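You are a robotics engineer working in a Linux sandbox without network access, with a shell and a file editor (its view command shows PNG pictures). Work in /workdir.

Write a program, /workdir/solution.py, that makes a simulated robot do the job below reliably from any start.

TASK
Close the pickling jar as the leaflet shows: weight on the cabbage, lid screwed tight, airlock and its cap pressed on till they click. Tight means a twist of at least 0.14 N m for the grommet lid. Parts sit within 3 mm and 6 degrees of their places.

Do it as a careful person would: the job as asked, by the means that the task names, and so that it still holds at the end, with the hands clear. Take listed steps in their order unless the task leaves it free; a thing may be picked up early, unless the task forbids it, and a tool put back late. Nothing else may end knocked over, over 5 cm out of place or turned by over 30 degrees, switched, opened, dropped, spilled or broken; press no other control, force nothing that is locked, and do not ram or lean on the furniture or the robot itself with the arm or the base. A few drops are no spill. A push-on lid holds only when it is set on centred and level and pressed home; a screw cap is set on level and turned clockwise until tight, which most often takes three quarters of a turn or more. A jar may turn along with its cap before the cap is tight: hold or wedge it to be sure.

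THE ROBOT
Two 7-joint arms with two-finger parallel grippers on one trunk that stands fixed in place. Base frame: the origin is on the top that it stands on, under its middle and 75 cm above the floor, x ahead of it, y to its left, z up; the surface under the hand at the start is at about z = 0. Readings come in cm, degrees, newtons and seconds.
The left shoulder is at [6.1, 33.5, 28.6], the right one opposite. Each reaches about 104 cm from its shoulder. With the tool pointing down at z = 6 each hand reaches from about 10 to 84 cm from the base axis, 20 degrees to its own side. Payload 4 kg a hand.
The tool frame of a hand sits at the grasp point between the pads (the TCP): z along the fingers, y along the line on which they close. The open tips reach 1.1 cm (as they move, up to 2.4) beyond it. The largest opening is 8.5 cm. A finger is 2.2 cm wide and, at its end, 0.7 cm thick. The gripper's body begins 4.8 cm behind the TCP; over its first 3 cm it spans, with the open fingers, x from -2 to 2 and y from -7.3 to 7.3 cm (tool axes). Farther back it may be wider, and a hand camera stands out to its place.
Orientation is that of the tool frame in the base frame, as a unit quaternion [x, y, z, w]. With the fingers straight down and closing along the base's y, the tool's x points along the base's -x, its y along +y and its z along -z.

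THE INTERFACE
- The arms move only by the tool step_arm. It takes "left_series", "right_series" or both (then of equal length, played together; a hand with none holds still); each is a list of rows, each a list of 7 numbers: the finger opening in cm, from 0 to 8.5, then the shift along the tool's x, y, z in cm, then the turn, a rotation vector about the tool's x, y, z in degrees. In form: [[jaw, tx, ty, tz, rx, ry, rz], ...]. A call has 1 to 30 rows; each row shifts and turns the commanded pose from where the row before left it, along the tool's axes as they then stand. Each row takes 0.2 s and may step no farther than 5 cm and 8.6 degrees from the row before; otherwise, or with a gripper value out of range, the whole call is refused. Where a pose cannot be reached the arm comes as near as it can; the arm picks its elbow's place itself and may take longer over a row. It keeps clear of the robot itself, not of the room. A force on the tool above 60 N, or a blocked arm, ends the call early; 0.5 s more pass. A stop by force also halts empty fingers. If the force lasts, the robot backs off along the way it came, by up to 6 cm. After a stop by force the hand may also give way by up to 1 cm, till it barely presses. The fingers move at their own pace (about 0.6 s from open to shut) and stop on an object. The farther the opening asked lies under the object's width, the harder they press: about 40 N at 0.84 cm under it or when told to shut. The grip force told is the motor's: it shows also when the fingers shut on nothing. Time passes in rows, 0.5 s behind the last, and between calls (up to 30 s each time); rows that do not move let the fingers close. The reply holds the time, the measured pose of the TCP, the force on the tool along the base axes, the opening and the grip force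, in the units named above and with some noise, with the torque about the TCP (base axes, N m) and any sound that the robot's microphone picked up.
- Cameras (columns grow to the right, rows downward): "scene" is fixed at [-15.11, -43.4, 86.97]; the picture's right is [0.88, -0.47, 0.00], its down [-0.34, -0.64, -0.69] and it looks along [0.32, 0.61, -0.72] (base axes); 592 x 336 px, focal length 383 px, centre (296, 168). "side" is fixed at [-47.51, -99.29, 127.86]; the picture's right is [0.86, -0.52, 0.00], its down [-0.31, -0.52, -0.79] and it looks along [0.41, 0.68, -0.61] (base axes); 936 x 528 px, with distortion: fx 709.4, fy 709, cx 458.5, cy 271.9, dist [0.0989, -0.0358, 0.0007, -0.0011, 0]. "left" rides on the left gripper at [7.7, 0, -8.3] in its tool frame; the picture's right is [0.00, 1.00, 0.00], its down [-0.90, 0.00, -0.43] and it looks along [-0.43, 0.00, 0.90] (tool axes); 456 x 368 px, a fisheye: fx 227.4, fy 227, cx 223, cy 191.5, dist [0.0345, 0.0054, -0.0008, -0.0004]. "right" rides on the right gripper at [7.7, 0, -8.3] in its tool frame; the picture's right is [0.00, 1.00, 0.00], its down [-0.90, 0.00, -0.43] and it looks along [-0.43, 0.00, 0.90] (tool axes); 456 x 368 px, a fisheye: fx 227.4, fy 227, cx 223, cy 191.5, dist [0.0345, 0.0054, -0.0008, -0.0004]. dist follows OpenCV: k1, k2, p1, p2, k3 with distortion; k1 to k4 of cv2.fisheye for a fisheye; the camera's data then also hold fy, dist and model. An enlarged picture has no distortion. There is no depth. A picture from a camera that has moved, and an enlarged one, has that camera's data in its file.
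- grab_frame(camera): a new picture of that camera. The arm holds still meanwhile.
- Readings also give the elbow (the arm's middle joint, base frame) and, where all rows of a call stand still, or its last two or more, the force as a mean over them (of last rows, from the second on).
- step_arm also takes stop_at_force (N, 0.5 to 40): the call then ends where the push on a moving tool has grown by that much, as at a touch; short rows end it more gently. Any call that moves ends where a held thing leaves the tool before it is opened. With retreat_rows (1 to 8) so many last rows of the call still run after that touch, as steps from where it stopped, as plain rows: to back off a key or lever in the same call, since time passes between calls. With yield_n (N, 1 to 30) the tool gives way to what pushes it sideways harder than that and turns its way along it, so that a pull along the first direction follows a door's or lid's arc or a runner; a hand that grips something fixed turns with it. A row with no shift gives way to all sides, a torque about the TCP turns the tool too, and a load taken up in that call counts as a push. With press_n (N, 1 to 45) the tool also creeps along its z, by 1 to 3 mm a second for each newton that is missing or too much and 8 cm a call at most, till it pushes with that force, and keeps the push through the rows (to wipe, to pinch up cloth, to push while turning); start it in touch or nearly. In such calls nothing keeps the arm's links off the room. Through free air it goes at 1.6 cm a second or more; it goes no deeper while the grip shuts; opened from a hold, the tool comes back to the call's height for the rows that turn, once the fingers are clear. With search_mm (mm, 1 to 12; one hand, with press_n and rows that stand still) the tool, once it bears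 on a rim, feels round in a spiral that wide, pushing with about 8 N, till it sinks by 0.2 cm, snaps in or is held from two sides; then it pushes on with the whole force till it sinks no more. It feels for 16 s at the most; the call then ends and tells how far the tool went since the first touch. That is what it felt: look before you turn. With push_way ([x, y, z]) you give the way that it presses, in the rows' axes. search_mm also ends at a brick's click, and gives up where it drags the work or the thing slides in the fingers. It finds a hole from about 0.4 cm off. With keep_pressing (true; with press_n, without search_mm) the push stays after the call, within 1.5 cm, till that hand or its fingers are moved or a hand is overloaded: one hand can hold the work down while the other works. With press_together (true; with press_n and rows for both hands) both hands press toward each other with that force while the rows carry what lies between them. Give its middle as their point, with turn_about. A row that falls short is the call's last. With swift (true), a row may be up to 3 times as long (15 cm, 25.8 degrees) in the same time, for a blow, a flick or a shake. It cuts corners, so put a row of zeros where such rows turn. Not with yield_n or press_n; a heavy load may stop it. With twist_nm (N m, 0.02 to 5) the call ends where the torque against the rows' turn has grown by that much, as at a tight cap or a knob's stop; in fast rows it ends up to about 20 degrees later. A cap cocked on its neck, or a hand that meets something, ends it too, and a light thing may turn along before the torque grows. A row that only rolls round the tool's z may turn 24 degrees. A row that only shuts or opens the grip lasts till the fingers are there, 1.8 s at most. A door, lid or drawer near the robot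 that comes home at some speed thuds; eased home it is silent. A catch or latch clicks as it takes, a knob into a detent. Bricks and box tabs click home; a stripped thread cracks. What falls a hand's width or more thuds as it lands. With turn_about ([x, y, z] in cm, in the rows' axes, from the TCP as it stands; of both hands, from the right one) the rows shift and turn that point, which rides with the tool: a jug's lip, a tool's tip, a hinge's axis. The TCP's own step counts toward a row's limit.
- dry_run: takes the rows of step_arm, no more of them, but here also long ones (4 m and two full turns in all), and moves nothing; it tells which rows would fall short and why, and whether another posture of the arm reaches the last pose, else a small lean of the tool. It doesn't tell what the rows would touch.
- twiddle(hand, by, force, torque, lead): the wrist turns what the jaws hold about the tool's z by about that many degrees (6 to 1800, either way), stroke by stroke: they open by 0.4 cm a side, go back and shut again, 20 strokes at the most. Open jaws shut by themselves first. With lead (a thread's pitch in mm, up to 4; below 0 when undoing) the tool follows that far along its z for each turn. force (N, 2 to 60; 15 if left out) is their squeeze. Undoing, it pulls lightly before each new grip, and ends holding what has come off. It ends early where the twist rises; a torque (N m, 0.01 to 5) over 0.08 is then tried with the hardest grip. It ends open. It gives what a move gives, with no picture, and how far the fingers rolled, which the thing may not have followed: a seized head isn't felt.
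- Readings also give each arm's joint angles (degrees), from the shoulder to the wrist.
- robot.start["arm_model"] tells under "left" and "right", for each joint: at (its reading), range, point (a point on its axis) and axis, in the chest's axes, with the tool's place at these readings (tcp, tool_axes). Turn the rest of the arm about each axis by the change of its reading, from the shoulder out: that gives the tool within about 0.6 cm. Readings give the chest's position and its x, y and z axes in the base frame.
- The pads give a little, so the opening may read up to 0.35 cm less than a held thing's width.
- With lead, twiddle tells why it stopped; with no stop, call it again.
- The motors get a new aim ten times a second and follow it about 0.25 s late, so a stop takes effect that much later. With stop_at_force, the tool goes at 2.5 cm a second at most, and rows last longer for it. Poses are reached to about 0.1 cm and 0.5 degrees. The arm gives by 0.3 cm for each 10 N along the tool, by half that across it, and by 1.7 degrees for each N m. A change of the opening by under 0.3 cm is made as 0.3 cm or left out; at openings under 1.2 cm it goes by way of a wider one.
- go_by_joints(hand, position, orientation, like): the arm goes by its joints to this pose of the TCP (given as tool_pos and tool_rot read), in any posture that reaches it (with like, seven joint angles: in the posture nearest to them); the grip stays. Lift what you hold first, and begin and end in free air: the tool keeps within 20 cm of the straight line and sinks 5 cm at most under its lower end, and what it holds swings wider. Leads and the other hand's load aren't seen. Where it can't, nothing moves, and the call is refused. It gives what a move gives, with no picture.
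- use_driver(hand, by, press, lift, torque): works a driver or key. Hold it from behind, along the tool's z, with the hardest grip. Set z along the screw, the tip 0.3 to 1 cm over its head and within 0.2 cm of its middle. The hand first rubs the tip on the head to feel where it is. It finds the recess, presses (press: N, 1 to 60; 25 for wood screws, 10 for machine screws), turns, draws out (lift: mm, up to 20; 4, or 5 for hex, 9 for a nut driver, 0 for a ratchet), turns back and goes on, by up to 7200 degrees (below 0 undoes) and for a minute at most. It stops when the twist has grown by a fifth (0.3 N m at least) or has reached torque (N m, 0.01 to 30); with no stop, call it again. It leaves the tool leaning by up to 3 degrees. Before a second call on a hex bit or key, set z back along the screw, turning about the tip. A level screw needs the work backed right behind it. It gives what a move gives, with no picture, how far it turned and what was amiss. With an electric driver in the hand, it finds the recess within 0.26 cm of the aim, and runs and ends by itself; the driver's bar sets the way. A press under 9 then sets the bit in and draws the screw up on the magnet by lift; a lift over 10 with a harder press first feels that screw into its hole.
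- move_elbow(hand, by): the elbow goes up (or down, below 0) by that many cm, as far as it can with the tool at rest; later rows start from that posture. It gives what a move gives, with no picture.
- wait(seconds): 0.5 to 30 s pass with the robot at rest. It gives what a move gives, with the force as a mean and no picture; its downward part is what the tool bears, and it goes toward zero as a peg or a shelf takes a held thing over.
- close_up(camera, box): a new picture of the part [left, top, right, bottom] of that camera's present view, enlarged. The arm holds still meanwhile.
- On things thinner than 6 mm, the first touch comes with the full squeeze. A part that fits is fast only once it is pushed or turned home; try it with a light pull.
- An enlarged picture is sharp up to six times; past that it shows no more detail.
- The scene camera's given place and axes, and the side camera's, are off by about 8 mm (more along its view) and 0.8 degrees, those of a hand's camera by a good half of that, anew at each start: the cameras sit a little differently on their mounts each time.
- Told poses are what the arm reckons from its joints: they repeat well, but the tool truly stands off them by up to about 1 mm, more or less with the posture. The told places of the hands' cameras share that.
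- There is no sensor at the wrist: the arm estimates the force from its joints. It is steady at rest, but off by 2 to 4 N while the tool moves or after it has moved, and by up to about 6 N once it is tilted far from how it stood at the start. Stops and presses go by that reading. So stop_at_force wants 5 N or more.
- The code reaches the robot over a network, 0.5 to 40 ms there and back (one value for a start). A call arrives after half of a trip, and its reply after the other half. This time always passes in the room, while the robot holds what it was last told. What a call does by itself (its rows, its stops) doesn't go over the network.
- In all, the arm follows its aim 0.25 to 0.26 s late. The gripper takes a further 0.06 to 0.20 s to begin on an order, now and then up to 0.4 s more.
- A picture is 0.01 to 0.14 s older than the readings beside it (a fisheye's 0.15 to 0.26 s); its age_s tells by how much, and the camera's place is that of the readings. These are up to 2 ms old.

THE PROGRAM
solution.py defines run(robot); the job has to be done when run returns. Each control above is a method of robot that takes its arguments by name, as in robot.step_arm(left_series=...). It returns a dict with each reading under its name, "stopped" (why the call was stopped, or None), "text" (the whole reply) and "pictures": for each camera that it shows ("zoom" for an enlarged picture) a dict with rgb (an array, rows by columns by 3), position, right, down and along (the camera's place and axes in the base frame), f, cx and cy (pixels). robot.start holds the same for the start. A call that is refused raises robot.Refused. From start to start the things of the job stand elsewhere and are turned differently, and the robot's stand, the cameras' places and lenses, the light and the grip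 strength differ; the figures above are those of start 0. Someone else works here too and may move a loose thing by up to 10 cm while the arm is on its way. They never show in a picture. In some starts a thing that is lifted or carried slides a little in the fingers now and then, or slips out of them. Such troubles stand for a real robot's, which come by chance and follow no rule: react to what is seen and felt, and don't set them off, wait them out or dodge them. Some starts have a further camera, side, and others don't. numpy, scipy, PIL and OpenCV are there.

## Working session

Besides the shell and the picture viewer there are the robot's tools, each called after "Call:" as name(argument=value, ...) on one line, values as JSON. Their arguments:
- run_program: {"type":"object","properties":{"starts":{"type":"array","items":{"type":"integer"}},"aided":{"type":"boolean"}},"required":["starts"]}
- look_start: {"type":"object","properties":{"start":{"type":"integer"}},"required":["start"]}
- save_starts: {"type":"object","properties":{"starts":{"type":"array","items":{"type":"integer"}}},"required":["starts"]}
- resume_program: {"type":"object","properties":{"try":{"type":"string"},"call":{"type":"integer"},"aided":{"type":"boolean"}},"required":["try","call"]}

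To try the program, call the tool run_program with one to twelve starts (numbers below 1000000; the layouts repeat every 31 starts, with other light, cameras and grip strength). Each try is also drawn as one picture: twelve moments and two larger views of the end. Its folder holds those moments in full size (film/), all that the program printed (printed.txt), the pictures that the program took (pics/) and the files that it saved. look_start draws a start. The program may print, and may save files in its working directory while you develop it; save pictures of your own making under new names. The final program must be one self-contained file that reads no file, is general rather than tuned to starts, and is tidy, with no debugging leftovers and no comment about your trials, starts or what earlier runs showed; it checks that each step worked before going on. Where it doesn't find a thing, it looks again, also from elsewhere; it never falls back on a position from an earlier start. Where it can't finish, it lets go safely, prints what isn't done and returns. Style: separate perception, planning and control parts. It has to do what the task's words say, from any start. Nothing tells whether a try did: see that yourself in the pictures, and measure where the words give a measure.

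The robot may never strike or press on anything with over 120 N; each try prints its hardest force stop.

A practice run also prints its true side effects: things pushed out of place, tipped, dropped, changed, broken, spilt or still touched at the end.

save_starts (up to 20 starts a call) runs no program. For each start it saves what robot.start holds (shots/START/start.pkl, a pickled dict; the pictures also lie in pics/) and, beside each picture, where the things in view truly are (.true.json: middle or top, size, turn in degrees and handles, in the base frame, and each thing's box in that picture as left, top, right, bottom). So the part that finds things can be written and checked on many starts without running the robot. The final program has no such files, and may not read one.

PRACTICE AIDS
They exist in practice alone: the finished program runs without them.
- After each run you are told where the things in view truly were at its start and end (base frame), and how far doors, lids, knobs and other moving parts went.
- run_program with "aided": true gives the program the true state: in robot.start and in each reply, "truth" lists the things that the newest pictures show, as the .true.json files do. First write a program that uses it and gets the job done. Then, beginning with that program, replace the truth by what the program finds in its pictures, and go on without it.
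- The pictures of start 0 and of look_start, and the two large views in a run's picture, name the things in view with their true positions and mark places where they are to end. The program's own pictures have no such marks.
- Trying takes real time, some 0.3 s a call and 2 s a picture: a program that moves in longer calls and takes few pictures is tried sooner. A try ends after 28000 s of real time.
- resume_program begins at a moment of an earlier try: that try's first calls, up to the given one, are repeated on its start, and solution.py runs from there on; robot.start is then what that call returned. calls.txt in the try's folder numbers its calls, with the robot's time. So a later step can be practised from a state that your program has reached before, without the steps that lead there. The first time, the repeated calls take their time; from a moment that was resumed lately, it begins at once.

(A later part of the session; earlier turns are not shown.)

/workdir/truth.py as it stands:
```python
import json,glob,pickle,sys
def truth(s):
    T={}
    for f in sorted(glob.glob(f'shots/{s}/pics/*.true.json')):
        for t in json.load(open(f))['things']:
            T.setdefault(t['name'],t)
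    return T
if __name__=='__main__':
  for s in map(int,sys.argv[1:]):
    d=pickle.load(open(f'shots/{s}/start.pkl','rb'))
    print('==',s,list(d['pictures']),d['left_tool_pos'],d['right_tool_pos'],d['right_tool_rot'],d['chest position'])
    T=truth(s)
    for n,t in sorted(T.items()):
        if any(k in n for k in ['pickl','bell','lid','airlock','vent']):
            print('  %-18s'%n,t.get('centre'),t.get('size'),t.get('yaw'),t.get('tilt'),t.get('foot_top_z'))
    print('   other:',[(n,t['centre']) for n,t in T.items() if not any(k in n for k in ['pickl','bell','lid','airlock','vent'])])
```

```bash
cd /workdir && cat src/f_job.py src/dev_log.py
```

```text
# ======================================================================================
# The job
# ======================================================================================

ATTEMPTS = 6
CALIBRATION_VIEWS = ((-135, 0, 20), (-45, -20, 34), (45, 0, 20), (135, 15, 30), (90, -35, 20), (0, -15, 24), (-90, 10, 26))
LID_PRESS = 20          # keeps the jar from turning along with its lid
TIGHT = 0.3             # the twist that counts as tight, with room for the error of the reading


class Job:
    """The leaflet's steps, each of them checked and tried again where it fails."""

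    def __init__(self, robot):
        self.bench = Bench()
        self.places = self.bench.places
        self.planner = Planner(self.bench)
        self.right, self.left = (Hand(robot, side, self.planner) for side in ("right", "left"))
        self.hands = {hand.arm: hand for hand in (self.right, self.left)}
        self.arms = [(self.right.arm, 0.0), (self.left.arm, 1.5)]
        self.seated = set()

    # ---- looking ----

    def claim(self, hand):
        """Give a hand the room over the bench."""
        (self.left if hand is self.right else self.right).park()

    def hover(self, hand, x, y):
        """An overview from high above a spot."""
        self.claim(hand)
        hand.rise(TRAVEL_HEIGHT + 4)
        if not (hand.go_high((x, y, 42)) or hand.go_home() and hand.go_high((x, y, 42))):
            raise Trouble("the hand cannot get above the bench")
        hand.rest()
        return hand.eye.overview()

    def find_board(self):
        found = []
        for y in (-17, -45, 10, -31, -3):
            view = self.hover(self.right, 29, y)
            found.append((*find_board(view), view))
            if found[-1][0] > 0.85:
                break
        score, self.bench.board, view = max(found, key=lambda entry: entry[0])
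        if score < 0.55:
            raise Trouble("the board is not to be seen")
        return view

    def survey(self, parts):
        """Look for loose parts from one spot after the other, until all of them are found."""
        missing = list(parts)
        for part in missing:
            self.places.pop(part, None)
        for across, along in ((3, 0), (3, 20), (3, -20), (-3, 32), (-3, -32), (12, 10), (12, -10)):
            x, y, _ = self.bench.board.outer((across, along, 0))
            view = self.hover(self.right, x, min(y, 12))
            for part in list(missing):
                fit = self.right.eye.search(view, part)
                if fit:
                    self.places[part] = fit.place
                    missing.remove(part)
            if not missing:
                return
        raise Trouble("not to be seen: " + ", ".join(part.name for part in missing))

    def approach(self, hand, part, choices, distance=22.0):
        """Bring the camera to where it sees a part well; False if there is no such place."""
        route = self.planner.viewpoint(hand.arm, part, choices, hand.width, hand.load, distance)
        if route is None or not hand.enter(route):
            return False
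        hand.move(*route.poses)
        hand.rest()
        return True

    def inspect(self, hand, part):
        """Look at a part from any handy side."""
        self.claim(hand)
        choices = [(abs(tilt) / 15, tool_axes(azimuth, tilt)) for azimuth in range(0, 360, 45) for tilt in (0, -20, 20)]
        if not (self.approach(hand, part, choices) or self.approach(hand, part, choices[1::2], 32.0)):
            raise Trouble(f"there is no view of the {part.name}")

    def sight(self, hand, part):
        """Measure a part anew from where the hand is; if it is gone, look round for it."""
        if part in self.seated:
            return self.sight_lid(hand)
        fit = hand.eye.resting(part, part.middle(self.places[part]), 1.5)
        if not fit.shows(part):
            fit = hand.eye.search(hand.eye.overview(), part)
        if fit is None:
            del self.places[part]
            raise Trouble(f"the {part.name} is not where it was")
        self.places[part] = fit.place
        if part is JAR:
            self.shift_jar(fit.place.foot)

    def sight_lid(self, hand):
        """Measure where the jar stands by the lid on it."""
        fit = hand.eye.near(LID, self.places[LID], 0.05)
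        if not fit.shows(LID):
            fit = hand.eye.near(LID, self.places[LID], 0.05, reach=11.0)
        if not fit.shows(LID):
            raise Trouble("the lid on the jar is not to be seen")
        self.shift_jar(fit.place.foot)

    def shift_jar(self, spot):
        for part in (JAR, *self.seated):
            self.places[part] = Place(np.array([*spot[:2], self.places[part].foot[2]]), UP)

    def sight_load(self, hand):
        """Measure the part in the fingers; returns how far it has shifted."""
        load, fit = hand.load, hand.eye.held()
        if not fit.shows(load.part):
            return 0.0
        hand.load = replace(load, place=fit.place.seen_from(hand.pose))
        return norm(hand.load.place.foot - load.place.foot)

    def calibrate(self, hand):
        """Learn how a hand's camera sits, from views of the lid from several sides."""
        mount, sightings, misses = hand.eye.mount, [], np.ones(1)
        place = self.places[LID]
        height, slack = LID.middle(place)[2], 0.2
        if place.tilt < 3 and LID not in self.seated:
            height, slack = self.bench.floor(place.foot) + LID.height / 2, 0.02
        facing = np.degrees(np.arctan2(*(hand.arm.shoulder - place.foot)[1::-1]))
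        for azimuth, tilt, distance in CALIBRATION_VIEWS:
            choices = [(abs(a) / 40 + abs(b) / 15, tool_axes(facing + azimuth + a, tilt + b))
                       for a in (0, 30, -30, 60, -60) for b in (0, 15, -15)]
            if self.approach(hand, LID, choices, distance):
                fit = hand.eye.near(LID, place, 3, 0.7 if place.tilt < 3 else 5)
                if not fit.shows(LID):
                    break
                sightings.append((fit.view.told, fit.view.camera.inner(LID.middle(fit.place))))
                if len(sightings) >= 5:
                    misses = mount.calibrate(sightings, height, slack)
                    if misses.max() < 0.12:
                        break
        mount.known = misses.max() < 0.4
        if not mount.known:
            mount.error = np.zeros(6)
            self.sight(hand, LID)
            raise Trouble(f"the views of the {hand.side} camera do not agree")

    def ready(self, hand):
        self.claim(hand)
        if not hand.eye.mount.known:
            self.calibrate(hand)

    def prepare(self):
        """Find the board and the parts, and measure them with a camera whose seat is known."""
        view = self.find_board()
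        self.survey(PARTS)
        self.ready(self.right)
        self.bench.board = find_board(view)[1]
        self.survey(PARTS)

    # ---- taking and bringing ----

    def come_by(self, route, part, width, onward):
        """Go down toward a route, with a last look at a part on the way; False if the arm cannot."""
        hand = self.hands[route.arm]
        viewing = self.planner.viewpoint(hand.arm, part, [(0, onward[0].axes)], width, hand.load, 19.0, onward, (part,))
        if viewing and hand.enter(viewing):
            hand.move(*viewing.poses[:2])
            hand.rest()
            self.sight(hand, part)
            return True
        self.inspect(hand, part)
        self.sight(hand, part)
        if hand.load:
            self.sight_load(hand)
        return hand.enter(route)

    def reach_for(self, grasp, route):
        """Come near a part with the fingers open; returns the route's poses, fitted to the last look."""
        hand, part = self.hands[route.arm], grasp.part
        self.ready(hand)
        hand.rise()
        hand.set_jaw(grasp.opening)
        old = self.places[part]
        if not self.come_by(route, LID if part in self.seated else part, grasp.opening, route.poses[1:]):
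            return None
        new = self.places[part]
        if norm(part.middle(new) - part.middle(old)) > (1.0 if part in self.seated else 0.35) or angle(new.axis, old.axis) > 4:
            raise Trouble(f"the {part.name} is not quite where it was seen")
        return [pose.turned(align(old.axis, new.axis), old.foot).shifted(new.foot - old.foot) for pose in route.poses[1:]]

    def take(self, ways):
        """Pick a part up by the first of the ways that the arm can follow."""
        for grasp, route in ways:
            hand, poses = self.hands[route.arm], self.reach_for(grasp, route)
            if poses is None:
                continue
            hand.move(poses[0])
            hand.way_out = poses[0]
            if hand.feel(poses[1], 0.5):
                raise Trouble(f"the fingers met something on the way to the {grasp.part.name}")
            hand.grip(grasp.load())
            del self.places[grasp.part]
            hand.rise()
            hand.rest()
            self.sight_load(hand)
            return hand
        raise Trouble("the arm cannot follow any of the planned ways")

    def put_down(self, hand):
        """Set the held part on a free spot of the board."""
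        part = hand.load.part
        route = next((route for route in self.planner.set_downs(hand.arm, hand.load, 3) if hand.enter(route)), None)
        if route is None:
            raise Trouble(f"there is no room to put the {part.name} down")
        hand.move(route.poses[-1].shifted(2 * UP))
        hand.feel(route.poses[-1].shifted(-0.3 * UP), 0.2)
        self.places[part] = hand.load_place
        hand.release(1.5)
        hand.rise()

    def fetch(self, part):
        """The hand that holds a part so that it can be brought to the jar."""
        for hand in self.hands.values():
            if hand.load and self.planner.deliveries(hand.arm, hand.load):
                return hand
            if hand.load:
                self.put_down(hand)
        for _ in range(3):
            ways = self.planner.pickups(self.arms, part, self.planner.deliveries)
            if ways:
                return self.take(ways)
            ways = self.planner.pickups(self.arms, part, self.planner.set_downs)
            if not ways:
                break
            self.put_down(self.take(ways))
        self.inspect(self.right, part)
        self.sight(self.right, part)
        raise Trouble(f"the {part.name} is out of the fingers' reach")

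    def bring(self, hand):
        """Carry the held part over the jar and line it up; returns the tool's pose at the seat."""
        part = hand.load.part
        for route in self.planner.deliveries(hand.arm, hand.load, 3):
            old, pose = self.places[JAR], route.poses[-1]
            drop = hand.load.place.carried_by(pose).foot[2] - old.at(part.seat)[2]
            above = (part.entry - drop) * UP
            if not self.come_by(route, LID if LID in self.seated else JAR, hand.width, [pose.shifted(above + UP)]):
                continue
            if norm(self.places[JAR].foot - old.foot) > 1.0:
                raise Trouble("the jar is not where it was seen")
            seat = self.places[JAR].raised(part.seat + drop)
            for _ in range(3):
                hand.move(hand.load.pose_near(seat, pose).shifted(above + UP))
                hand.rest()
                if self.sight_load(hand) < 0.3:
                    break
            pose = hand.load.pose_near(seat, pose)
            hand.move(pose.shifted(above))
            return pose
        raise Trouble(f"the arm cannot bring the {part.name} to the jar")

    def standing_off(self, hand):
        """How far the held part is above its seat."""
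        return hand.load_place.foot[2] - self.places[JAR].at(hand.load.part.seat)[2]

    def let_go(self, hand, above=0.0):
        part = hand.load.part
        self.seated.add(part)
        self.places[part] = self.places[JAR].raised(part.seat + above)
        hand.release(1.0)
        hand.rise()

    def check(self, hand, part):
        """See that a part sits where it should."""
        hand.rest()
        fit = hand.eye.near(part, self.places[part], 0.5, 5)
        if not fit.shows(part):
            self.inspect(hand, part)
            fit = hand.eye.near(part, self.places[part], 0.5, 5)

    # ---- the steps ----

    def lay_in(self, part):
        """Lower a part to its seat, or as near as the fingers can go, and let it go."""
        hand = self.fetch(part)
        pose = self.bring(hand)
        if hand.feel(pose, 0.3) and hand.pose.origin[2] > pose.origin[2] + 0.6:
            raise Trouble(f"the {part.name} caught on the way in")
        self.let_go(hand)
        self.check(hand, part)

    def set_lid(self):
        hand = self.fetch(LID)
        pose = self.bring(hand)
        if not hand.feel(pose.shifted(-0.3 * UP), 0.15) or self.standing_off(hand) > THREAD_RISE + 0.35:
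            raise Trouble("the lid did not come to sit on the thread")
        self.let_go(hand, THREAD_RISE)

    def stroke(self, hand, grasp, start, sweep):
        """One clockwise turn of the lid; returns the twist that the lid bore at its end."""
        lid = self.places[LID]
        hand.feel(start, 0.3)
        hand.grip(grasp.load())
        hand.press(LID_PRESS, hand.still(5))
        if not hand.twist(lid.foot, sweep - 6, LID_PRESS, twist_nm=0.45):
            hand.twist(lid.foot, 6, LID_PRESS)
        held = hand.reading("torque")[2]
        turned = angle(hand.pose.axes[:, 1], start.axes[:, 1])
        self.places[LID] = lid.raised(max(-THREAD_PITCH * turned / 360, self.places[JAR].at(LID.seat)[2] - lid.foot[2]))
        hand.release(grasp.opening - grasp.hold.width)
        twist = held - hand.reading("torque")[2]
        if twist < TIGHT:
            start = start.shifted(0.5 * UP)
            hand.move(*(start.turned(turn(-left * UP), lid.foot) for left in np.linspace(turned, 0, 1 + int(np.ceil(turned / 8)))))
        return twist

    def tighten_lid(self):
        for grasp, sweep, route in self.planner.from_above(self.arms, LID, LID.holds[0], (150, 90, 45)):
            hand, poses = self.hands[route.arm], self.reach_for(grasp, route)
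            if poses is None:
                continue
            hand.move(poses[0].shifted(2.5 * UP))
            for _ in range(0, 1000, sweep):
                if self.stroke(hand, grasp, grasp.load().pose_near(self.places[LID], poses[0]), sweep) >= TIGHT:
                    hand.rise()
                    self.places[LID] = self.places[JAR].raised(LID.seat)
                    return self.check(hand, LID)
            raise Trouble("the lid does not get tight")
        raise Trouble("no hand can turn the lid")

    def press_until_click(self, hand, forces):
        height = hand.pose.origin[2]
        for force in forces:
            if not hand.clicked and hand.pose.origin[2] > height - 0.6:
                hand.press(force, hand.still(6))
        return hand.clicked

    def press_home(self, part):
        """Press on a part from above with the fingertips, which bear more than a grip does."""
        for grasp, _, route in self.planner.from_above(self.arms, part, part.crown):
            hand, poses = self.hands[route.arm], self.reach_for(grasp, route)
            if poses is None:
                continue
            hand.set_jaw(part.crown.width)
            hand.move(poses[0].shifted(1.5 * UP))
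            hand.clicked = False
            hand.feel(poses[0].shifted(-0.5 * UP), 0.2)
            clicked = self.press_until_click(hand, (20, 30, 38, 45, 45))
            hand.rise()
            if clicked:
                return hand
        raise Trouble(f"the {part.name} does not click")

    def click_on(self, part):
        """Set a part on and press it home, harder and harder until it clicks."""
        clicked = False
        if part not in self.seated:
            hand = self.fetch(part)
            pose = self.bring(hand)
            hand.clicked = False
            hand.feel(pose.shifted(-0.5 * UP), 0.15)
            if self.standing_off(hand) > 0.5:
                hand.press(10, hand.still(3), search_mm=3)
            if self.standing_off(hand) > 0.5:
                raise Trouble(f"the {part.name} caught on the way in")
            clicked = self.press_until_click(hand, (12, 18, 24))
            self.let_go(hand)
        if not clicked:
            hand = self.press_home(part)
        self.check(hand, part)

    def recover(self):
        """Get the hands clear, and look for what has gone missing."""
        for hand in self.hands.values():
            if hand.load and hand.load.part in self.seated:
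                hand.release(2.0)
            if not hand.parked:
                hand.rise()
        held = [hand.load.part for hand in self.hands.values() if hand.load]
        missing = [part for part in PARTS if part not in self.places and part not in held]
        if missing and self.right.eye.mount.known:
            self.survey(missing)

    def attempt(self, step):
        """Try a step until it works; False if it never does."""
        for count in range(ATTEMPTS):
            try:
                if count:
                    self.recover()
                step()
                return True
            except Trouble as trouble:
                print(f"Trouble: {trouble}")
        return False

    def leave(self):
        """Put down what is still held, and take the hands away."""
        for hand in self.hands.values():
            try:
                hand.rise()
                if hand.load:
                    self.put_down(hand)
            except Trouble as trouble:
                print(f"Trouble: {trouble}")

    def do(self):
        steps = [("find the parts", self.prepare),
                 ("put the weight on the cabbage", partial(self.lay_in, WEIGHT)),
                 ("set the lid on", self.set_lid),
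                 ("screw the lid tight", self.tighten_lid),
                 ("press the airlock cup on", partial(self.click_on, CUP)),
                 ("put the float bell in", partial(self.lay_in, BELL)),
                 ("press the vent cap on", partial(self.click_on, CAP))]
        while steps and self.attempt(steps[0][1]):
            steps.pop(0)
        self.leave()
        print("Not done: " + "; ".join(name for name, _ in steps) if steps else "The jar is closed.")


def run(robot):
    Job(robot).do()

# ---- dev logging (never in the final file)
import time as _t, pickle as _pk
np.set_printoptions(precision=2,suppress=True,linewidth=200)
_N={JAR:'pickling jar',WEIGHT:'pickle weight',LID:'grommet lid',CUP:'airlock cup',BELL:'float bell',CAP:'vent cap'}
_F=open('log.txt','w');_T={};_S={'n':0,'clock':0,'t0':_t.time()}
def _log(*a): print('%6.1f %4.0f #%d'%(_S['clock'],_t.time()-_S['t0'],_S['n']),*a,file=_F,flush=True)
class _R:
    def __init__(s,r): s.r=r;s.start=r.start;s.Refused=r.Refused;_T.update({t['name']:t for t in r.start.get('truth',[])})
    def __getattr__(s,n):
        def call(**k):
            _S['n']+=1
            try: a=getattr(s.r,n)(**k)
            except s.Refused as e: _log('  REFUSED',n,str(e)[:200]);raise
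            _S['clock']=a.get('clock',_S['clock'])
            for t in a.get('truth',[]) or []:
                o=_T.get(t['name'])
                if o and t['name'] in _N.values() and n in('close_up','grab_frame') and norm(np.subtract(o['centre'],t['centre']))>1 and max(o['centre'][2],t['centre'][2])<9: _log('  TRUTH MOVED',t['name'],o['centre'],t['centre'])
                _T[t['name']]=t
            ex=[l[:90] for l in a['text'].splitlines() if l.startswith(('heard','stopped','the '))]
            if n=='step_arm' and (ex or len(k)>1):
                h='left' if 'left_series' in k else 'right'
                _log('    step',len(k[h+'_series']),{x:y for x,y in k.items() if 'series' not in x and x!='push_way'},a[h+'_tool_pos'],'F',a[h+'_wrist_force'],'T',a[h+'_torque'][2],'w',a[h+'_gripper_width'],ex or '')
            elif ex or (n=='dry_run' and any('short' in x and a[x] for x in a)): _log('    ',n,ex or a['text'][:300])
            return a
        return call
_K=[]
def _fitlog(tag,eye,part,f):
    t=_T.get(_N[part]);e=''
    if t: e='err %s tilt %.1f/%s'%(part.middle(f.place)-t['centre'],f.place.tilt,t.get('tilt'))
    _log('   fit',tag,part.name,'q%.2f s%.2f'%(f.quality,f.score),f.place.foot,'t%.1f'%f.place.tilt,e,eye.hand.side[0],eye.hand.arm.joints.round().astype(int).tolist())
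    if f.view is not None:
        ed=visible_edges(part,f.place,f.view.camera.origin,eye.fitter(f.view,part).covered);im=f.view.rgb[...,::-1].astype(np.uint8).copy()
        for p,t in zip(f.view.project(ed.points),ed.tints): cv2.circle(im,(int(p[0]*16),int(p[1]*16)),16,(255,0,0) if t=='shade' else (0,255,0),-1,cv2.LINE_AA,4)
        h=eye.hand;v=f.view
        _K.append(dict(n=_S['n'],tag=tag,part=part.name,rgb=cv2.imencode('.png',v.rgb.astype(np.uint8))[1],told=(v.told.origin,v.told.axes),focal=v.focal,centre=v.centre,error=v.mount.error.copy(),known=v.mount.known,pose=(h.pose.origin,h.pose.axes),width=h.width,side=h.side,joints=h.arm.joints,
          load=h.load and (h.load.part.name,h.load.place.foot,h.load.place.axis,h.load.width),places={p.name:(q.foot,q.axis) for p,q in eye.bench.places.items()},board=(eye.bench.board.origin,eye.bench.board.axes),fit=(f.place.foot,f.place.axis,f.quality),truth=t))
        cv2.imwrite('fit%03d_%s_%s.jpg'%(_S['n'],tag,part.name.split()[-1]),im)
def _wrap(c,n,after=None,before=None):
    f=getattr(c,n)
    def g(s,*a,**k):
        if before: before(s,*a,**k)
        t=_t.time();r=f(s,*a,**k)
        if after: after(s,r,_t.time()-t,*a,**k)
        return r
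    setattr(c,n,g)
_wrap(Eye,'measure',lambda s,r,t,part,*a,**k:_fitlog('see',s,part,r))
_wrap(Eye,'held',lambda s,r,t:_fitlog('held',s,s.hand.load.part,r))
_wrap(Mount,'calibrate',lambda s,r,t,*a:_log('  calib',s.error,r))
_wrap(Planner,'pickups',lambda s,r,t,arms,p,on,*a:_log(' pickups',p.name,on.__name__,'%.0fs'%t,[(ro.arm.side,g.hold.width,g.tilt,g.skew,round(float(ro.cost),1)) for g,ro in r]))
_wrap(Planner,'from_above',lambda s,r,t,*a:_log(' from_above','%.0fs'%t,[(ro.arm.side,g.tilt,sw,round(float(ro.cost),1)) for g,sw,ro in r]))
_wrap(Planner,'viewpoint',lambda s,r,t,arm,p,*a,**k:_log('  viewpoint',p.name,'%.1fs'%t,r and round(r.cost,1)) if r is None or t>3 else 0)
_wrap(Hand,'enter',lambda s,r,t,ro:0 if r else _log('  enter failed',ro.poses[0].origin))
_wrap(Hand,'grip',lambda s,r,t,l:_log('  grip',s.side,l.part.name,s.width,s.pose.origin))
_wrap(Job,'stroke',lambda s,r,t,*a:_log('  stroke twist %.2f lid z %.2f'%(r,s.bench.places[LID].foot[2])))
_wrap(Job,'let_go',before=lambda s,h,*a:_log('  let go',h.load.part.name,'off %.2f'%s.standing_off(h)))
_wrap(Job,'attempt',before=lambda s,st:_log('STEP',getattr(st,'__name__',None) or st.args[0].name))
_init=Trouble.__init__
def _ti(s,*a): _log('TROUBLE',*a);_init(s,*a)
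Trouble.__init__=_ti
_run=run
def run(robot):
    try: _run(_R(robot));_log('END')
    finally: _pk.dump(_K,open('fits.pkl','wb'))
```

```bash
cd /workdir && cat lib.py lg.sh ed.py mont.py; ls runs; nproc; free -g
```

```text
import os
os.environ['OMP_NUM_THREADS']=os.environ['OPENBLAS_NUM_THREADS']='1'
exec(compile(''.join(open('/workdir/src/'+f).read() for f in('a_geo.py','b_parts.py','c_see.py','d_plan.py')),'all','exec'))
from dview import load
from mont import mont
import time,sys,pickle,re
np.set_printoptions(precision=2,suppress=True,linewidth=170)
NAMES={JAR:'pickling jar',WEIGHT:'pickle weight',LID:'grommet lid',CUP:'airlock cup',BELL:'float bell',CAP:'vent cap'}
BYNAME={n:p for p,n in NAMES.items()}
nothing=lambda p:np.zeros(len(p),bool)
def draw(view,part,place,covered=nothing,size=456):
    e=visible_edges(part,place,view.camera.origin,covered);im=view.rgb[...,::-1].astype(np.uint8).copy()
    for p,t in zip(view.project(e.points),e.tints): cv2.circle(im,(int(p[0]*16),int(p[1]*16)),18,(255,0,0) if t=='shade' else (0,255,0),-1,cv2.LINE_AA,4)
    return im
import glob
BY={p.name:p for p in PARTS}
def fits(pat):
    for f in sorted(glob.glob(f'/workdir/runs/{pat}/fits.pkl')):
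        for e in pickle.load(open(f,'rb')):
            e['run']=f.split('/')[-2].replace('_start','s');e['P']=BY[e['part']];e['Pose']=Pose(*e['pose']);yield e
def view_of(e,error=None):
    m=Mount();m.error=e['error'] if error is None else error;m.known=e['known'];o,A=e['told']
    return View(dict(rgb=cv2.imdecode(e['rgb'],1),position=o,right=A[:,0],down=A[:,1],along=A[:,2],f=e['focal'][0],fy=e['focal'][1],cx=e['centre'][0]+.5,cy=e['centre'][1]+.5),m)
class FakeHand:
    def __init__(s,e):
        s.side=e['side'];s.pose=e['Pose'];s.width=e['width'];l=e['load'];s.load=l and Load(BY[l[0]],Place(l[1],l[2]),l[3])
def eye_of(e,error=None):
    E=Eye.__new__(Eye);E.hand=FakeHand(e);E.bench=Bench();E.bench.board=Pose(*e['board']);E.bench.places={BY[n]:Place(*q) for n,q in e['places'].items()}
    v=view_of(e,error);E.mount=v.mount;E.close_up=lambda *a:v;return E
#!/bin/sh
# lg.sh RUN FROM TO : compact log
awk -v a=${2:-0} -v b=${3:-99999} '{n=substr($3,2)+0; if(n>=a && n<=b) print}' /workdir/runs/$1/log.txt | sed -e "s/stopped in row \([0-9]*\) ([a-z]* hand): the \([a-z]*\).*/stop \1 \2/" -e "s/'stop_at_force'/saf/" -e 's/  */ /g' | cut -c1-${4:-170}
def sub(f,a,b):
    f='src/'+f if '/' not in f else f
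    s=open(f).read(); assert s.count(a)==1,(f,a,s.count(a)); open(f,'w').write(s.replace(a,b))
import sys,cv2,numpy as np
def mont(files,out,cols=3,scale=1.0,labels=None):
    ims=[cv2.imread(f) if isinstance(f,str) else f for f in files]
    ims=[cv2.resize(i,None,fx=scale,fy=scale,interpolation=cv2.INTER_CUBIC if scale>1 else cv2.INTER_AREA) for i in ims]
    h=max(i.shape[0] for i in ims);w=max(i.shape[1] for i in ims)
    rows=(len(ims)+cols-1)//cols
    M=np.zeros((rows*h,cols*w,3),np.uint8)
    for k,i in enumerate(ims):
        r,c=divmod(k,cols);M[r*h:r*h+i.shape[0],c*w:c*w+i.shape[1]]=i
        t=labels[k] if labels else (files[k][-34:] if isinstance(files[k],str) else str(k))
        cv2.putText(M,t,(c*w+3,r*h+14),0,0.45,(0,0,0),3);cv2.putText(M,t,(c*w+3,r*h+14),0,0.45,(0,255,255),1)
    cv2.imwrite(out,M)
if __name__=='__main__':
    mont(sys.argv[4:],sys.argv[1],int(sys.argv[2]),float(sys.argv[3]))
002_start2
003_start0
004_start0
005_start0
006_start0
007_start0
008_start0
009_start0
010_start0
011_start0
012_start0
013_start0
014_start0
015_start13
016_start11
016_start4
017_start31
017_start32
017_start34
017_start36
017_start39
017_start40
017_start43
017_start44
017_start45
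017_start46
017_start47
017_start48
018_start0
019_start0
020_start1
020_start3
020_start48
020_start5
020_start8
020_start9
2
               total        used        free      shared  buff/cache   available
Mem:               3           0           3           0           0           3
Swap:              0           0           0
```

```bash
cd /workdir && ./lg.sh 020_start8 60 200 200
```

```text
 96.8 107 #64 fit see weight q1.00 s0.87 [ 27.86 -23.9 1.1 ] t0.0 err [-0.05 -0. -0. ] tilt 0.0/0 r [20, 13, 1, 134, -3, 38, 163]
 100.6 110 #66 step 12 {saf: 6.0} [27.9, -23.92, 5.55] F [-0.4, 0.3, -0.5] T 0.24 w 3.77 
 102.0 112 #67 grip right weight 1.8 [ 27.95 -23.9 5.57]
 106.2 119 #71 fit held weight q0.94 s0.79 [ 27.91 -23.82 33.38] t1.0 err [-0.01 -0.03 -0.12] tilt 1.0/0 r [7, -7, -11, 100, -3, 92, 162]
 112.4 128 #76 fit see jar q0.96 s0.74 [22.04 -2.91 1.12] t0.2 err [0.02 0.07 0.02] tilt 0.2/0 r [50, 28, -3, 95, -3, 61, 128]
 114.9 133 #79 fit held weight q0.92 s0.79 [22.14 -2.96 15.96] t1.2 err [-0.1 0.03 -0.04] tilt 1.2/1 r [52, 14, -6, 111, -4, 58, 125]
 117.3 137 #81 step 17 {saf: 6.0} [22.45, -2.88, 19.17] F [1.6, -0.3, 0.3] T 0.02 w 1.8 ['stop 5 force
 118.4 139 #82 step 15 {saf: 6.0} [22.4, -2.87, 19.25] F [1.1, -1.2, -2.2] T -0.03 w 1.8 ['stop 3 force
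 118.4 139 #82 TROUBLE the weight caught on the way in
 125.1 150 #88 fit see jar q0.98 s0.75 [21.92 -3.01 1.11] t0.3 err [-0.02 0.06 0.01] tilt 0.3/0 r [51, 29, -1, 94, -6, 62, 131]
 127.6 154 #91 fit held weight q0.85 s0.59 [21.3 -2.97 16.06] t1.6 err [-0.45 0.03 -0.04] tilt 1.6/26 r [53, 15, -4, 111, -5, 59, 126]
 129.8 157 #94 fit held weight q0.75 s0.54 [21.88 -3.05 15.95] t0.7 err [-0.39 -0.04 -0.05] tilt 0.7/25 r [53, 14, -4, 111, -4, 58, 125]
 134.3 163 #96 step 16 {saf: 6.0} [22.58, -3.03, 15.72] F [-1.3, -1.8, 0.6] T -0.02 w 1.77 ['stop 14 force
 135.4 165 #97 step 4 {saf: 6.0} [22.59, -3.03, 15.72] F [-1.1, -1.4, 0.9] T -0.04 w 1.77 ['stop 3 force
 135.4 165 #97 TROUBLE the weight caught on the way in
 142.0 174 #103 fit see jar q0.96 s0.76 [21.91 -2.99 1.11] t0.2 err [-0.01 0.09 0.01] tilt 0.2/0 r [51, 28, -2, 95, -3, 60, 128]
 144.5 179 #106 fit held weight q0.71 s0.46 [22.28 -3.08 16.04] t4.8 err [-0.37 0.02 0.04] tilt 4.8/24 r [53, 14, -5, 111, -3, 58, 124]
 146.7 183 #109 fit held weight q0.99 s0.81 [21.37 -2.92 16.02] t27.3 err [-0.11 -0.01 -0.08] tilt 27.3/28 r [49, 17, -6, 109, -7, 61, 129]
 149.5 187 #112 fit held weight q0.79 s0.69 [21.93 -3.05 15.91] t0.2 err [-0.06 0.05 -0.09] tilt 0.2/1 r [82, 9, 3, 121, 22, 49, 87]
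 154.3 194 #114 step 16 {saf: 6.0} [21.28, -2.97, 14.69] F [-0.8, -0.3, -0.1] T 0.1 w 1.77 
 154.3 194 #114 let go weight off 0.04
 158.4 199 #118 fit see weight q1.00 s0.79 [22. -2.98 10.29] t6.9 err [-0.22 0.02 -0.03] tilt 6.9/0 r [78, 0, -1, 100, 18, 78, 98]
 158.4 199 #118 STEP set_lid
 158.4 199 #118 pickups lid deliveries 1s [('right', 4.5, 0, 0, 1.4), ('right', 4.5, 0, 0, 1.4), ('right', 4.5, 0, 0, 1.4)]
 167.1 208 #124 fit see lid q1.00 s0.85 [33.36 17.4 1.09] t0.0 err [-0.04 0. -0.01] tilt 0.0/0 r [60, 44, -2, 75, 2, 60, 147]
 171.2 211 #126 step 13 {saf: 6.0} [33.33, 17.41, 5.17] F [-0.8, -2.2, -0.5] T 0.18 w 6.55 
 172.5 213 #127 grip right lid 4.47 [33.32 17.41 5.16]
 177.1 223 #131 fit held lid q0.98 s0.79 [33.51 17.27 33.45] t0.8 err [ 0.01 0.05 -0.15] tilt 0.8/1 r [60, 39, -4, 37, 2, 103, 148]
 182.7 233 #136 fit see jar q0.96 s0.75 [21.9 -3.02 1.1 ] t0.2 err [-0.01 0.08 0. ] tilt 0.2/0 r [55, 25, -1, 98, 0, 57, 123]
 185.2 239 #139 fit held lid q0.99 s0.81 [21.8 -2.94 15.91] t1.5 err [-0.05 0.05 -0.09] tilt 1.5/2 r [58, 12, -4, 114, 0, 54, 118]
 187.1 244 #142 fit held lid q0.99 s0.82 [21.92 -3.01 15.91] t1.4 err [-0.04 -0.01 -0.09] tilt 1.4/1 r [59, 12, -4, 114, 2, 54, 116]
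 189.6 251 #144 step 14 {saf: 6.0} [21.77, -3.12, 19.26] F [-1.4, -3.2, 0.3] T 0.14 w 4.44 ['stop 5 force
 190.8 254 #145 step 12 {saf: 6.0} [21.75, -3.03, 19.23] F [-1.7, -1.0, -0.6] T 0.05 w 4.44 ['stop 3 force
 190.8 254 #145 TROUBLE the lid did not come to sit on the thread
 197.4 268 #151 fit see jar q0.80 s0.60 [21.96 -3.25 1.12] t0.2 err [ 0.07 -0.03 0.02] tilt 0.2/0 r [45, 12, 0, 118, 1, 49, 134]
 200.0 274 #154 fit held lid q0.98 s0.82 [21.13 -3.21 16.15] t19.8 err [ 0.04 0.01 -0.15] tilt 19.8/20 r [58, 11, -6, 115, 4, 53, 113]
 202.8 280 #157 fit held lid q1.00 s0.86 [21.93 -3.26 15.98] t0.2 err [ 0.03 0.04 -0.12] tilt 0.2/1 r [84, 9, 2, 124, 29, 48, 77]
 206.4 287 #159 step 13 {saf: 6.0} [21.16, -3.23, 18.08] F [0.1, -2.1, 0.3] T 0.28 w 4.44 ['stop 11 force
 207.7 290 #160 step 6 {saf: 6.0} [21.16, -3.23, 18.08] F [0.1, -2.2, 0.3] T 0.27 w 4.44 ['stop 4 force
 207.7 290 #160 let go lid off 0.47
 210.4 294 #162 STEP tighten_lid
 210.4 294 #162 from_above 0s [('right', 0, 150, 0.1), ('right', 0, 150, 0.1), ('right', 0, 150, 0.3)]
 216.3 301 #168 fit see lid q1.00 s0.85 [21.85 -3.21 13.9 ] t0.1 err [-0.05 -0.01 0. ] tilt 0.1/0 r [57, 9, -1, 106, 0, 65, 122]
 219.8 304 #170 step 9 {saf: 6.0} [21.91, -3.23, 18.09] F [-3.0, 0.0, 1.0] T 0.11 w 6.55 
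 221.1 307 #171 grip right lid 4.44 [21.92 -3.23 18.09]
 222.6 311 #172 step 5 {'press_n': 20} [21.92, -3.22, 18.08] F [-3.0, -5.1, 20.7] T -0.01 w 4.44 
 229.3 330 #173 step 29 {'press_n': 20, 'twist_nm': 0.45} [21.86, -3.22, 17.92] F [-0.5, -5.0, 20.5] T 0.04 w 4.44 
 232.3 336 #174 step 12 {'press_n': 3} [21.85, -3.22, 17.93] F [0.7, -1.0, 2.1] T 0.01 w 4.44 
 238.1 342 #176 stroke twist 0.16 lid z 13.76
 239.2 343 #177 step 3 {saf: 6.0} [21.89, -3.23, 17.94] F [1.4, -1.4, 0.6] T 0.11 w 6.44 
 240.6 345 #178 grip right lid 4.52 [21.88 -3.2 17.95]
 242.1 348 #179 step 5 {'press_n': 20} [21.89, -3.19, 17.9] F [-3.1, -3.9, 20.2] T 0.17 w 4.52 
 248.5 364 #180 step 29 {'press_n': 20, 'twist_nm': 0.45} [21.87, -3.18, 17.6] F [-3.2, -5.7, 21.7] T 0.09 w 4.47 
 251.4 370 #181 step 12 {'press_n': 3} [21.86, -3.19, 17.6] F [-1.0, -2.0, 2.1] T 0.06 w 4.47 
 257.3 375 #183 stroke twist -0.03 lid z 13.60
 258.4 376 #184 step 3 {saf: 6.0} [21.91, -3.24, 17.74] F [-1.0, -1.0, -1.1] T 0.13 w 6.47 
 259.9 378 #185 grip right lid 4.55 [21.9 -3.2 17.75]
 261.5 381 #186 step 5 {'press_n': 20} [21.91, -3.19, 17.72] F [-3.9, -5.1, 20.1] T 0.11 w 4.55 
 267.8 396 #187 step 29 {'press_n': 20, 'twist_nm': 0.45} [21.89, -3.14, 17.32] F [-1.0, -2.5, 22.6] T 0.17 w 4.47 
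 270.7 404 #188 step 12 {'press_n': 3} [21.88, -3.16, 17.32] F [1.5, 2.2, 2.8] T 0.12 w 4.47 
 276.8 409 #190 stroke twist 0.02 lid z 13.44
 277.9 410 #191 step 3 {saf: 6.0} [21.89, -3.19, 17.68] F [-2.0, -2.2, -0.6] T 0.09 w 6.47 
 279.2 412 #192 grip right lid 4.55 [21.88 -3.17 17.63]
 280.7 416 #193 step 5 {'press_n': 20} [21.87, -3.17, 17.63] F [-2.5, -4.8, 19.3] T 0.15 w 4.55 
 285.9 427 #194 step 29 {'press_n': 20, 'twist_nm': 0.45} [21.87, -3.08, 17.27] F [-2.8, -1.0, 0.9] T 0.12 w 4.55 ['stop 21 torque
 287.2 430 #195 step 4 {'press_n': 20} [21.91, -2.96, 17.17] F [-5.6, -2.8, 17.8] T 0.57 w 4.61 
 290.1 436 #196 step 12 {'press_n': 3} [21.91, -2.95, 17.18] F [-3.9, 0.3, 2.3] T 0.45 w 4.61 
 291.9 439 #197 stroke twist 0.46 lid z 13.33
 294.6 442 #200 fit see lid q0.99 s0.82 [21.86 -3.01 13.3 ] t0.2 err [-0.04 -0.01 0. ] tilt 0.2/0 r [65, 4, 3, 95, 0, 81, 15]
 294.6 442 #200 STEP airlock cup
 294.6 444 #200 pickups airlock cup deliveries 3s [('right', 3.5, -78, 0, 5.1), ('right', 3.5, -78, 0, 5.4), ('right', 3.5, -65, 0, 5.5)]
```

```bash
cd /workdir && ./lg.sh 020_start3 200 400 200 | head -70; ls runs/020_start3 | head -80; cat runs/020_start3/*.txt | head -0; python3 truth.py 3
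```

```text
 311.3 399 #201 stroke twist 0.04 lid z 13.60
 312.4 400 #202 step 3 {saf: 6.0} [21.89, 1.97, 17.78] F [-0.7, -0.1, 1.4] T 0.03 w 6.48 
 313.6 402 #203 grip right lid 4.56 [21.89 2.02 17.78]
 315.1 405 #204 step 5 {'press_n': 20} [21.89, 2.02, 17.77] F [-2.5, -1.8, 18.6] T 0.0 w 4.56 
 321.4 421 #205 step 29 {'press_n': 20, 'twist_nm': 0.45} [22.11, 2.12, 17.31] F [-2.7, -2.7, 18.8] T -0.12 w 4.48 
 324.4 428 #206 step 12 {'press_n': 3} [22.1, 2.11, 17.32] F [1.1, 2.1, 1.9] T -0.15 w 4.48 
 330.2 434 #208 stroke twist 0.11 lid z 13.44
 331.4 435 #209 step 3 {saf: 6.0} [21.95, 1.97, 17.66] F [-1.3, 1.3, 1.2] T -0.03 w 6.48 
 332.7 436 #210 grip right lid 4.56 [21.98 2.04 17.66]
 334.2 439 #211 step 5 {'press_n': 20} [21.98, 2.04, 17.63] F [-2.3, -1.4, 19.8] T 0.0 w 4.56 
 339.9 452 #212 step 29 {'press_n': 20, 'twist_nm': 0.45} [21.99, 2.08, 17.14] F [-1.4, -0.1, 2.1] T -0.2 w 4.59 ['stop 24 torque
 341.2 455 #213 step 4 {'press_n': 20} [22.07, 2.24, 17.13] F [-2.4, -3.9, 19.4] T 0.24 w 4.56 
 344.2 461 #214 step 12 {'press_n': 3} [22.07, 2.23, 17.13] F [-0.8, 1.4, 2.9] T 0.1 w 4.56 
 345.3 463 #215 stroke twist 0.34 lid z 13.32
 348.6 466 #218 fit see lid q1.00 s0.84 [21.98 2.01 13.3 ] t0.4 err [-0.01 0.02 0. ] tilt 0.4/0 r [74, 10, 11, 88, -2, 82, -1]
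 348.6 466 #218 STEP airlock cup
 348.6 468 #218 pickups airlock cup deliveries 2s [('right', 3.5, -78, 0, 4.9), ('right', 3.5, -78, 0, 5.2), ('right', 3.5, -65, 0, 6.5)]
 358.4 477 #224 fit see airlock cup q0.99 s0.90 [10.99 24.02 2.84] t89.9 err [0.02 0.02 0.04] tilt 89.9/90 r [76, 33, -4, 101, -6, 36, 32]
 362.6 482 #226 step 13 {saf: 6.0} [12.87, 18.36, 5.91] F [0.2, -0.8, 1.4] T -0.11 w 5.56 ['stop 12 force
 363.6 485 #227 step 4 {saf: 6.0} [12.85, 18.41, 5.91] F [0.9, -0.3, 0.8] T -0.15 w 5.56 ['stop 3 force
 363.6 485 #227 TROUBLE the fingers met something on the way to the airlock cup
 367.5 491 #229 pickups airlock cup deliveries 2s [('right', 3.5, -78, 0, 4.9), ('right', 3.5, -78, 0, 5.2), ('right', 3.5, -65, 0, 6.6)]
 374.7 498 #234 fit see airlock cup q0.99 s0.91 [10.96 23.99 2.83] t89.9 err [0. 0. 0.04] tilt 89.9/90 r [77, 33, -2, 101, -8, 36, 36]
 378.8 502 #236 step 12 {saf: 6.0} [12.75, 18.27, 5.88] F [0.2, -1.8, 1.8] T -0.06 w 5.56 ['stop 10 force
 379.8 505 #237 step 4 {saf: 6.0} [12.77, 18.28, 5.89] F [-0.1, -0.5, 0.5] T -0.11 w 5.56 ['stop 2 force
 379.8 505 #237 TROUBLE the fingers met something on the way to the airlock cup
 383.0 510 #239 pickups airlock cup deliveries 2s [('right', 3.5, -78, 0, 4.9), ('right', 3.5, -78, 0, 5.2), ('right', 3.5, -65, 0, 6.6)]
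 389.0 517 #244 fit see airlock cup q0.99 s0.91 [10.96 24.03 2.83] t89.9 err [-0. 0.03 0.04] tilt 89.9/90 r [77, 33, -3, 101, -7, 36, 34]
 393.5 522 #246 step 13 {saf: 6.0} [12.86, 18.28, 5.9] F [1.3, 0.2, 2.0] T -0.06 w 5.56 ['stop 11 force
 394.5 525 #247 step 4 {saf: 6.0} [12.83, 18.27, 5.89] F [1.8, 0.5, 0.6] T -0.06 w 5.56 ['stop 2 force
 394.5 525 #247 TROUBLE the fingers met something on the way to the airlock cup
 398.3 531 #249 pickups airlock cup deliveries 2s [('right', 3.5, -65, 0, 6.5), ('right', 3.5, -65, 0, 6.9), ('right', 3.5, -55, 0, 6.9)]
 406.7 539 #254 fit see airlock cup q0.98 s0.88 [10.97 24.01 2.82] t89.8 err [0.01 0.02 0.03] tilt 89.8/90 r [63, 30, -12, 116, -32, 16, 65]
 410.9 544 #256 step 12 {saf: 6.0} [12.9, 17.93, 5.58] F [1.7, -0.6, 0.2] T -0.04 w 5.56 ['stop 11 force
 412.0 547 #257 step 4 {saf: 6.0} [12.94, 17.89, 5.55] F [0.6, -2.5, 1.6] T -0.15 w 5.56 ['stop 3 force
 412.0 547 #257 TROUBLE the fingers met something on the way to the airlock cup
 415.9 553 #259 pickups airlock cup deliveries 2s [('right', 3.5, -78, 0, 4.9), ('right', 3.5, -78, 0, 5.2), ('right', 3.5, -65, 0, 6.5)]
 423.2 559 #264 fit see airlock cup q0.99 s0.90 [10.97 24. 2.83] t89.9 err [0.02 0.01 0.04] tilt 89.9/90 r [77, 33, -2, 101, -8, 36, 35]
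 428.2 564 #266 step 13 {saf: 6.0} [12.77, 18.25, 5.89] F [0.2, -0.8, 3.2] T -0.15 w 5.56 ['stop 11 force
 429.3 567 #267 step 4 {saf: 6.0} [12.81, 18.34, 5.9] F [0.1, -1.4, 1.1] T -0.28 w 5.56 ['stop 3 force
 429.3 567 #267 TROUBLE the fingers met something on the way to the airlock cup
 433.2 573 #269 pickups airlock cup deliveries 2s [('right', 3.5, -78, 0, 4.9), ('right', 3.5, -78, 0, 5.2), ('right', 3.5, -65, 0, 6.5)]
 440.6 580 #274 fit see airlock cup q0.99 s0.90 [10.94 23.98 2.83] t89.9 err [-0.01 -0.01 0.04] tilt 89.9/90 r [78, 33, -2, 101, -8, 36, 35]
 445.1 584 #276 step 13 {saf: 6.0} [12.78, 18.24, 5.89] F [0.8, -0.4, 1.8] T -0.05 w 5.56 ['stop 12 force
 446.1 587 #277 step 4 {saf: 6.0} [12.81, 18.24, 5.88] F [-0.7, 0.5, 3.3] T -0.01 w 5.56 ['stop 2 force
 446.1 587 #277 TROUBLE the fingers met something on the way to the airlock cup
 449.9 590 #279 END
calls.txt
film
film.png
fit008_see_jar.jpg
fit009_see_lid.jpg
fit010_see_weight.jpg
fit011_see_cup.jpg
fit012_see_bell.jpg
fit013_see_cap.jpg
fit018_see_lid.jpg
fit024_see_lid.jpg
fit030_see_lid.jpg
fit036_see_lid.jpg
fit042_see_lid.jpg
fit047_see_jar.jpg
fit048_see_lid.jpg
fit049_see_weight.jpg
fit050_see_cup.jpg
fit051_see_cup.jpg
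fit052_see_bell.jpg
fit053_see_cap.jpg
fit059_see_weight.jpg
fit066_held_weight.jpg
fit080_see_weight.jpg
fit086_see_weight.jpg
fit093_held_weight.jpg
fit107_see_weight.jpg
fit113_see_weight.jpg
fit120_held_weight.jpg
fit125_see_jar.jpg
fit128_held_weight.jpg
fit134_see_weight.jpg
fit140_see_lid.jpg
fit152_see_lid.jpg
fit154_see_lid.jpg
fit160_see_lid.jpg
fit167_held_lid.jpg
fit172_see_jar.jpg
fit175_held_lid.jpg
fit186_see_lid.jpg
fit218_see_lid.jpg
fit224_see_cup.jpg
fit234_see_cup.jpg
fit244_see_cup.jpg
fit254_see_cup.jpg
fit264_see_cup.jpg
fit274_see_cup.jpg
fits.pkl
log.txt
pics
printed.txt
solution.py
== 3 ['scene', 'right', 'left', 'side'] [32.65, 18.65, 40.15] [35.31, -12.94, 39.94] [0.001, 1.0, 0.0, 0.001] [-0.0, -0.01, 28.57]
  airlock cup        [12.3, 19.8, 2.8] [3.5, 3.5, 8.8] -75.0 90 [1.0, 4.6]
  float bell         [21.3, -13.5, 3.7] [2.1, 2.1, 5.2] -121.0 0 [1.1, 6.3]
  grommet lid        [27.8, 15.5, 2.9] [8.9, 8.9, 3.6] 119.0 0 [1.1, 4.7]
  pickle weight      [29.0, -17.9, 2.9] [6.6, 6.6, 3.6] 27.0 0 [1.1, 4.7]
  pickling board     [25.5, 3.0, 2.1] [52.0, 27.0, 4.1] -90.0 0 [0.0, 4.1]
  pickling jar       [22.0, 2.0, 7.8] [10.2, 10.2, 13.4] -90.0 0 [1.1, 14.5]
  pickling leaflet   [50.6, 2.0, 13.3] [42.0, 19.3, 26.5] -90.0 0 [0.0, 26.5]
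  vent cap           [13.1, -17.1, 2.1] [4.3, 4.3, 2.0] 50.0 0 [1.1, 3.1]
   other: [('bean jug', [47.0, -27.1, 4.3]), ('masa ball', [50.1, 29.9, 3.3])]
```

View /workdir/runs/020_start3/film.png

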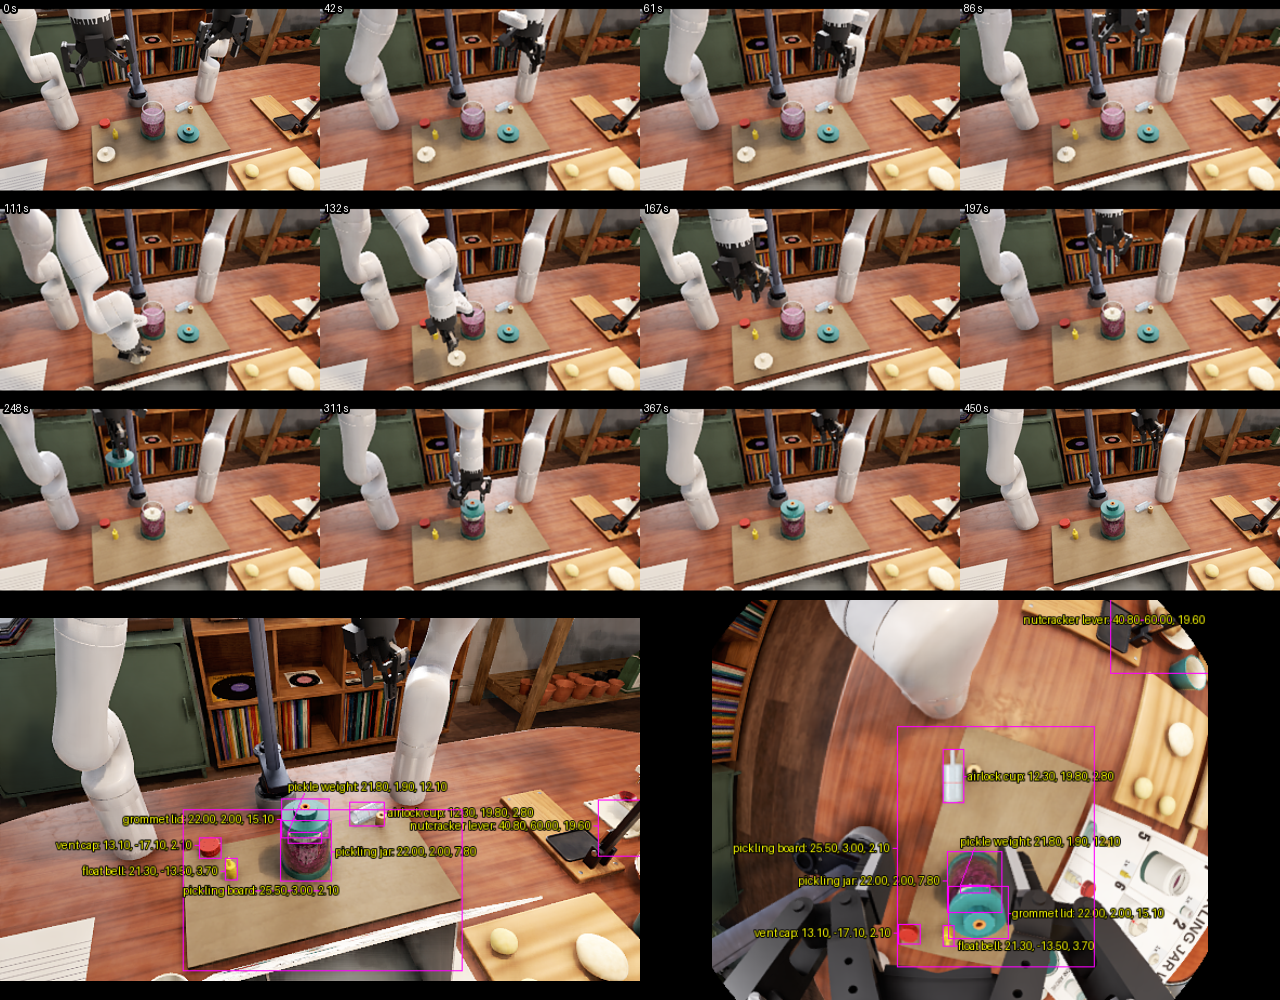

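View /workdir/runs/020_start3/fit224_see_cup.jpg

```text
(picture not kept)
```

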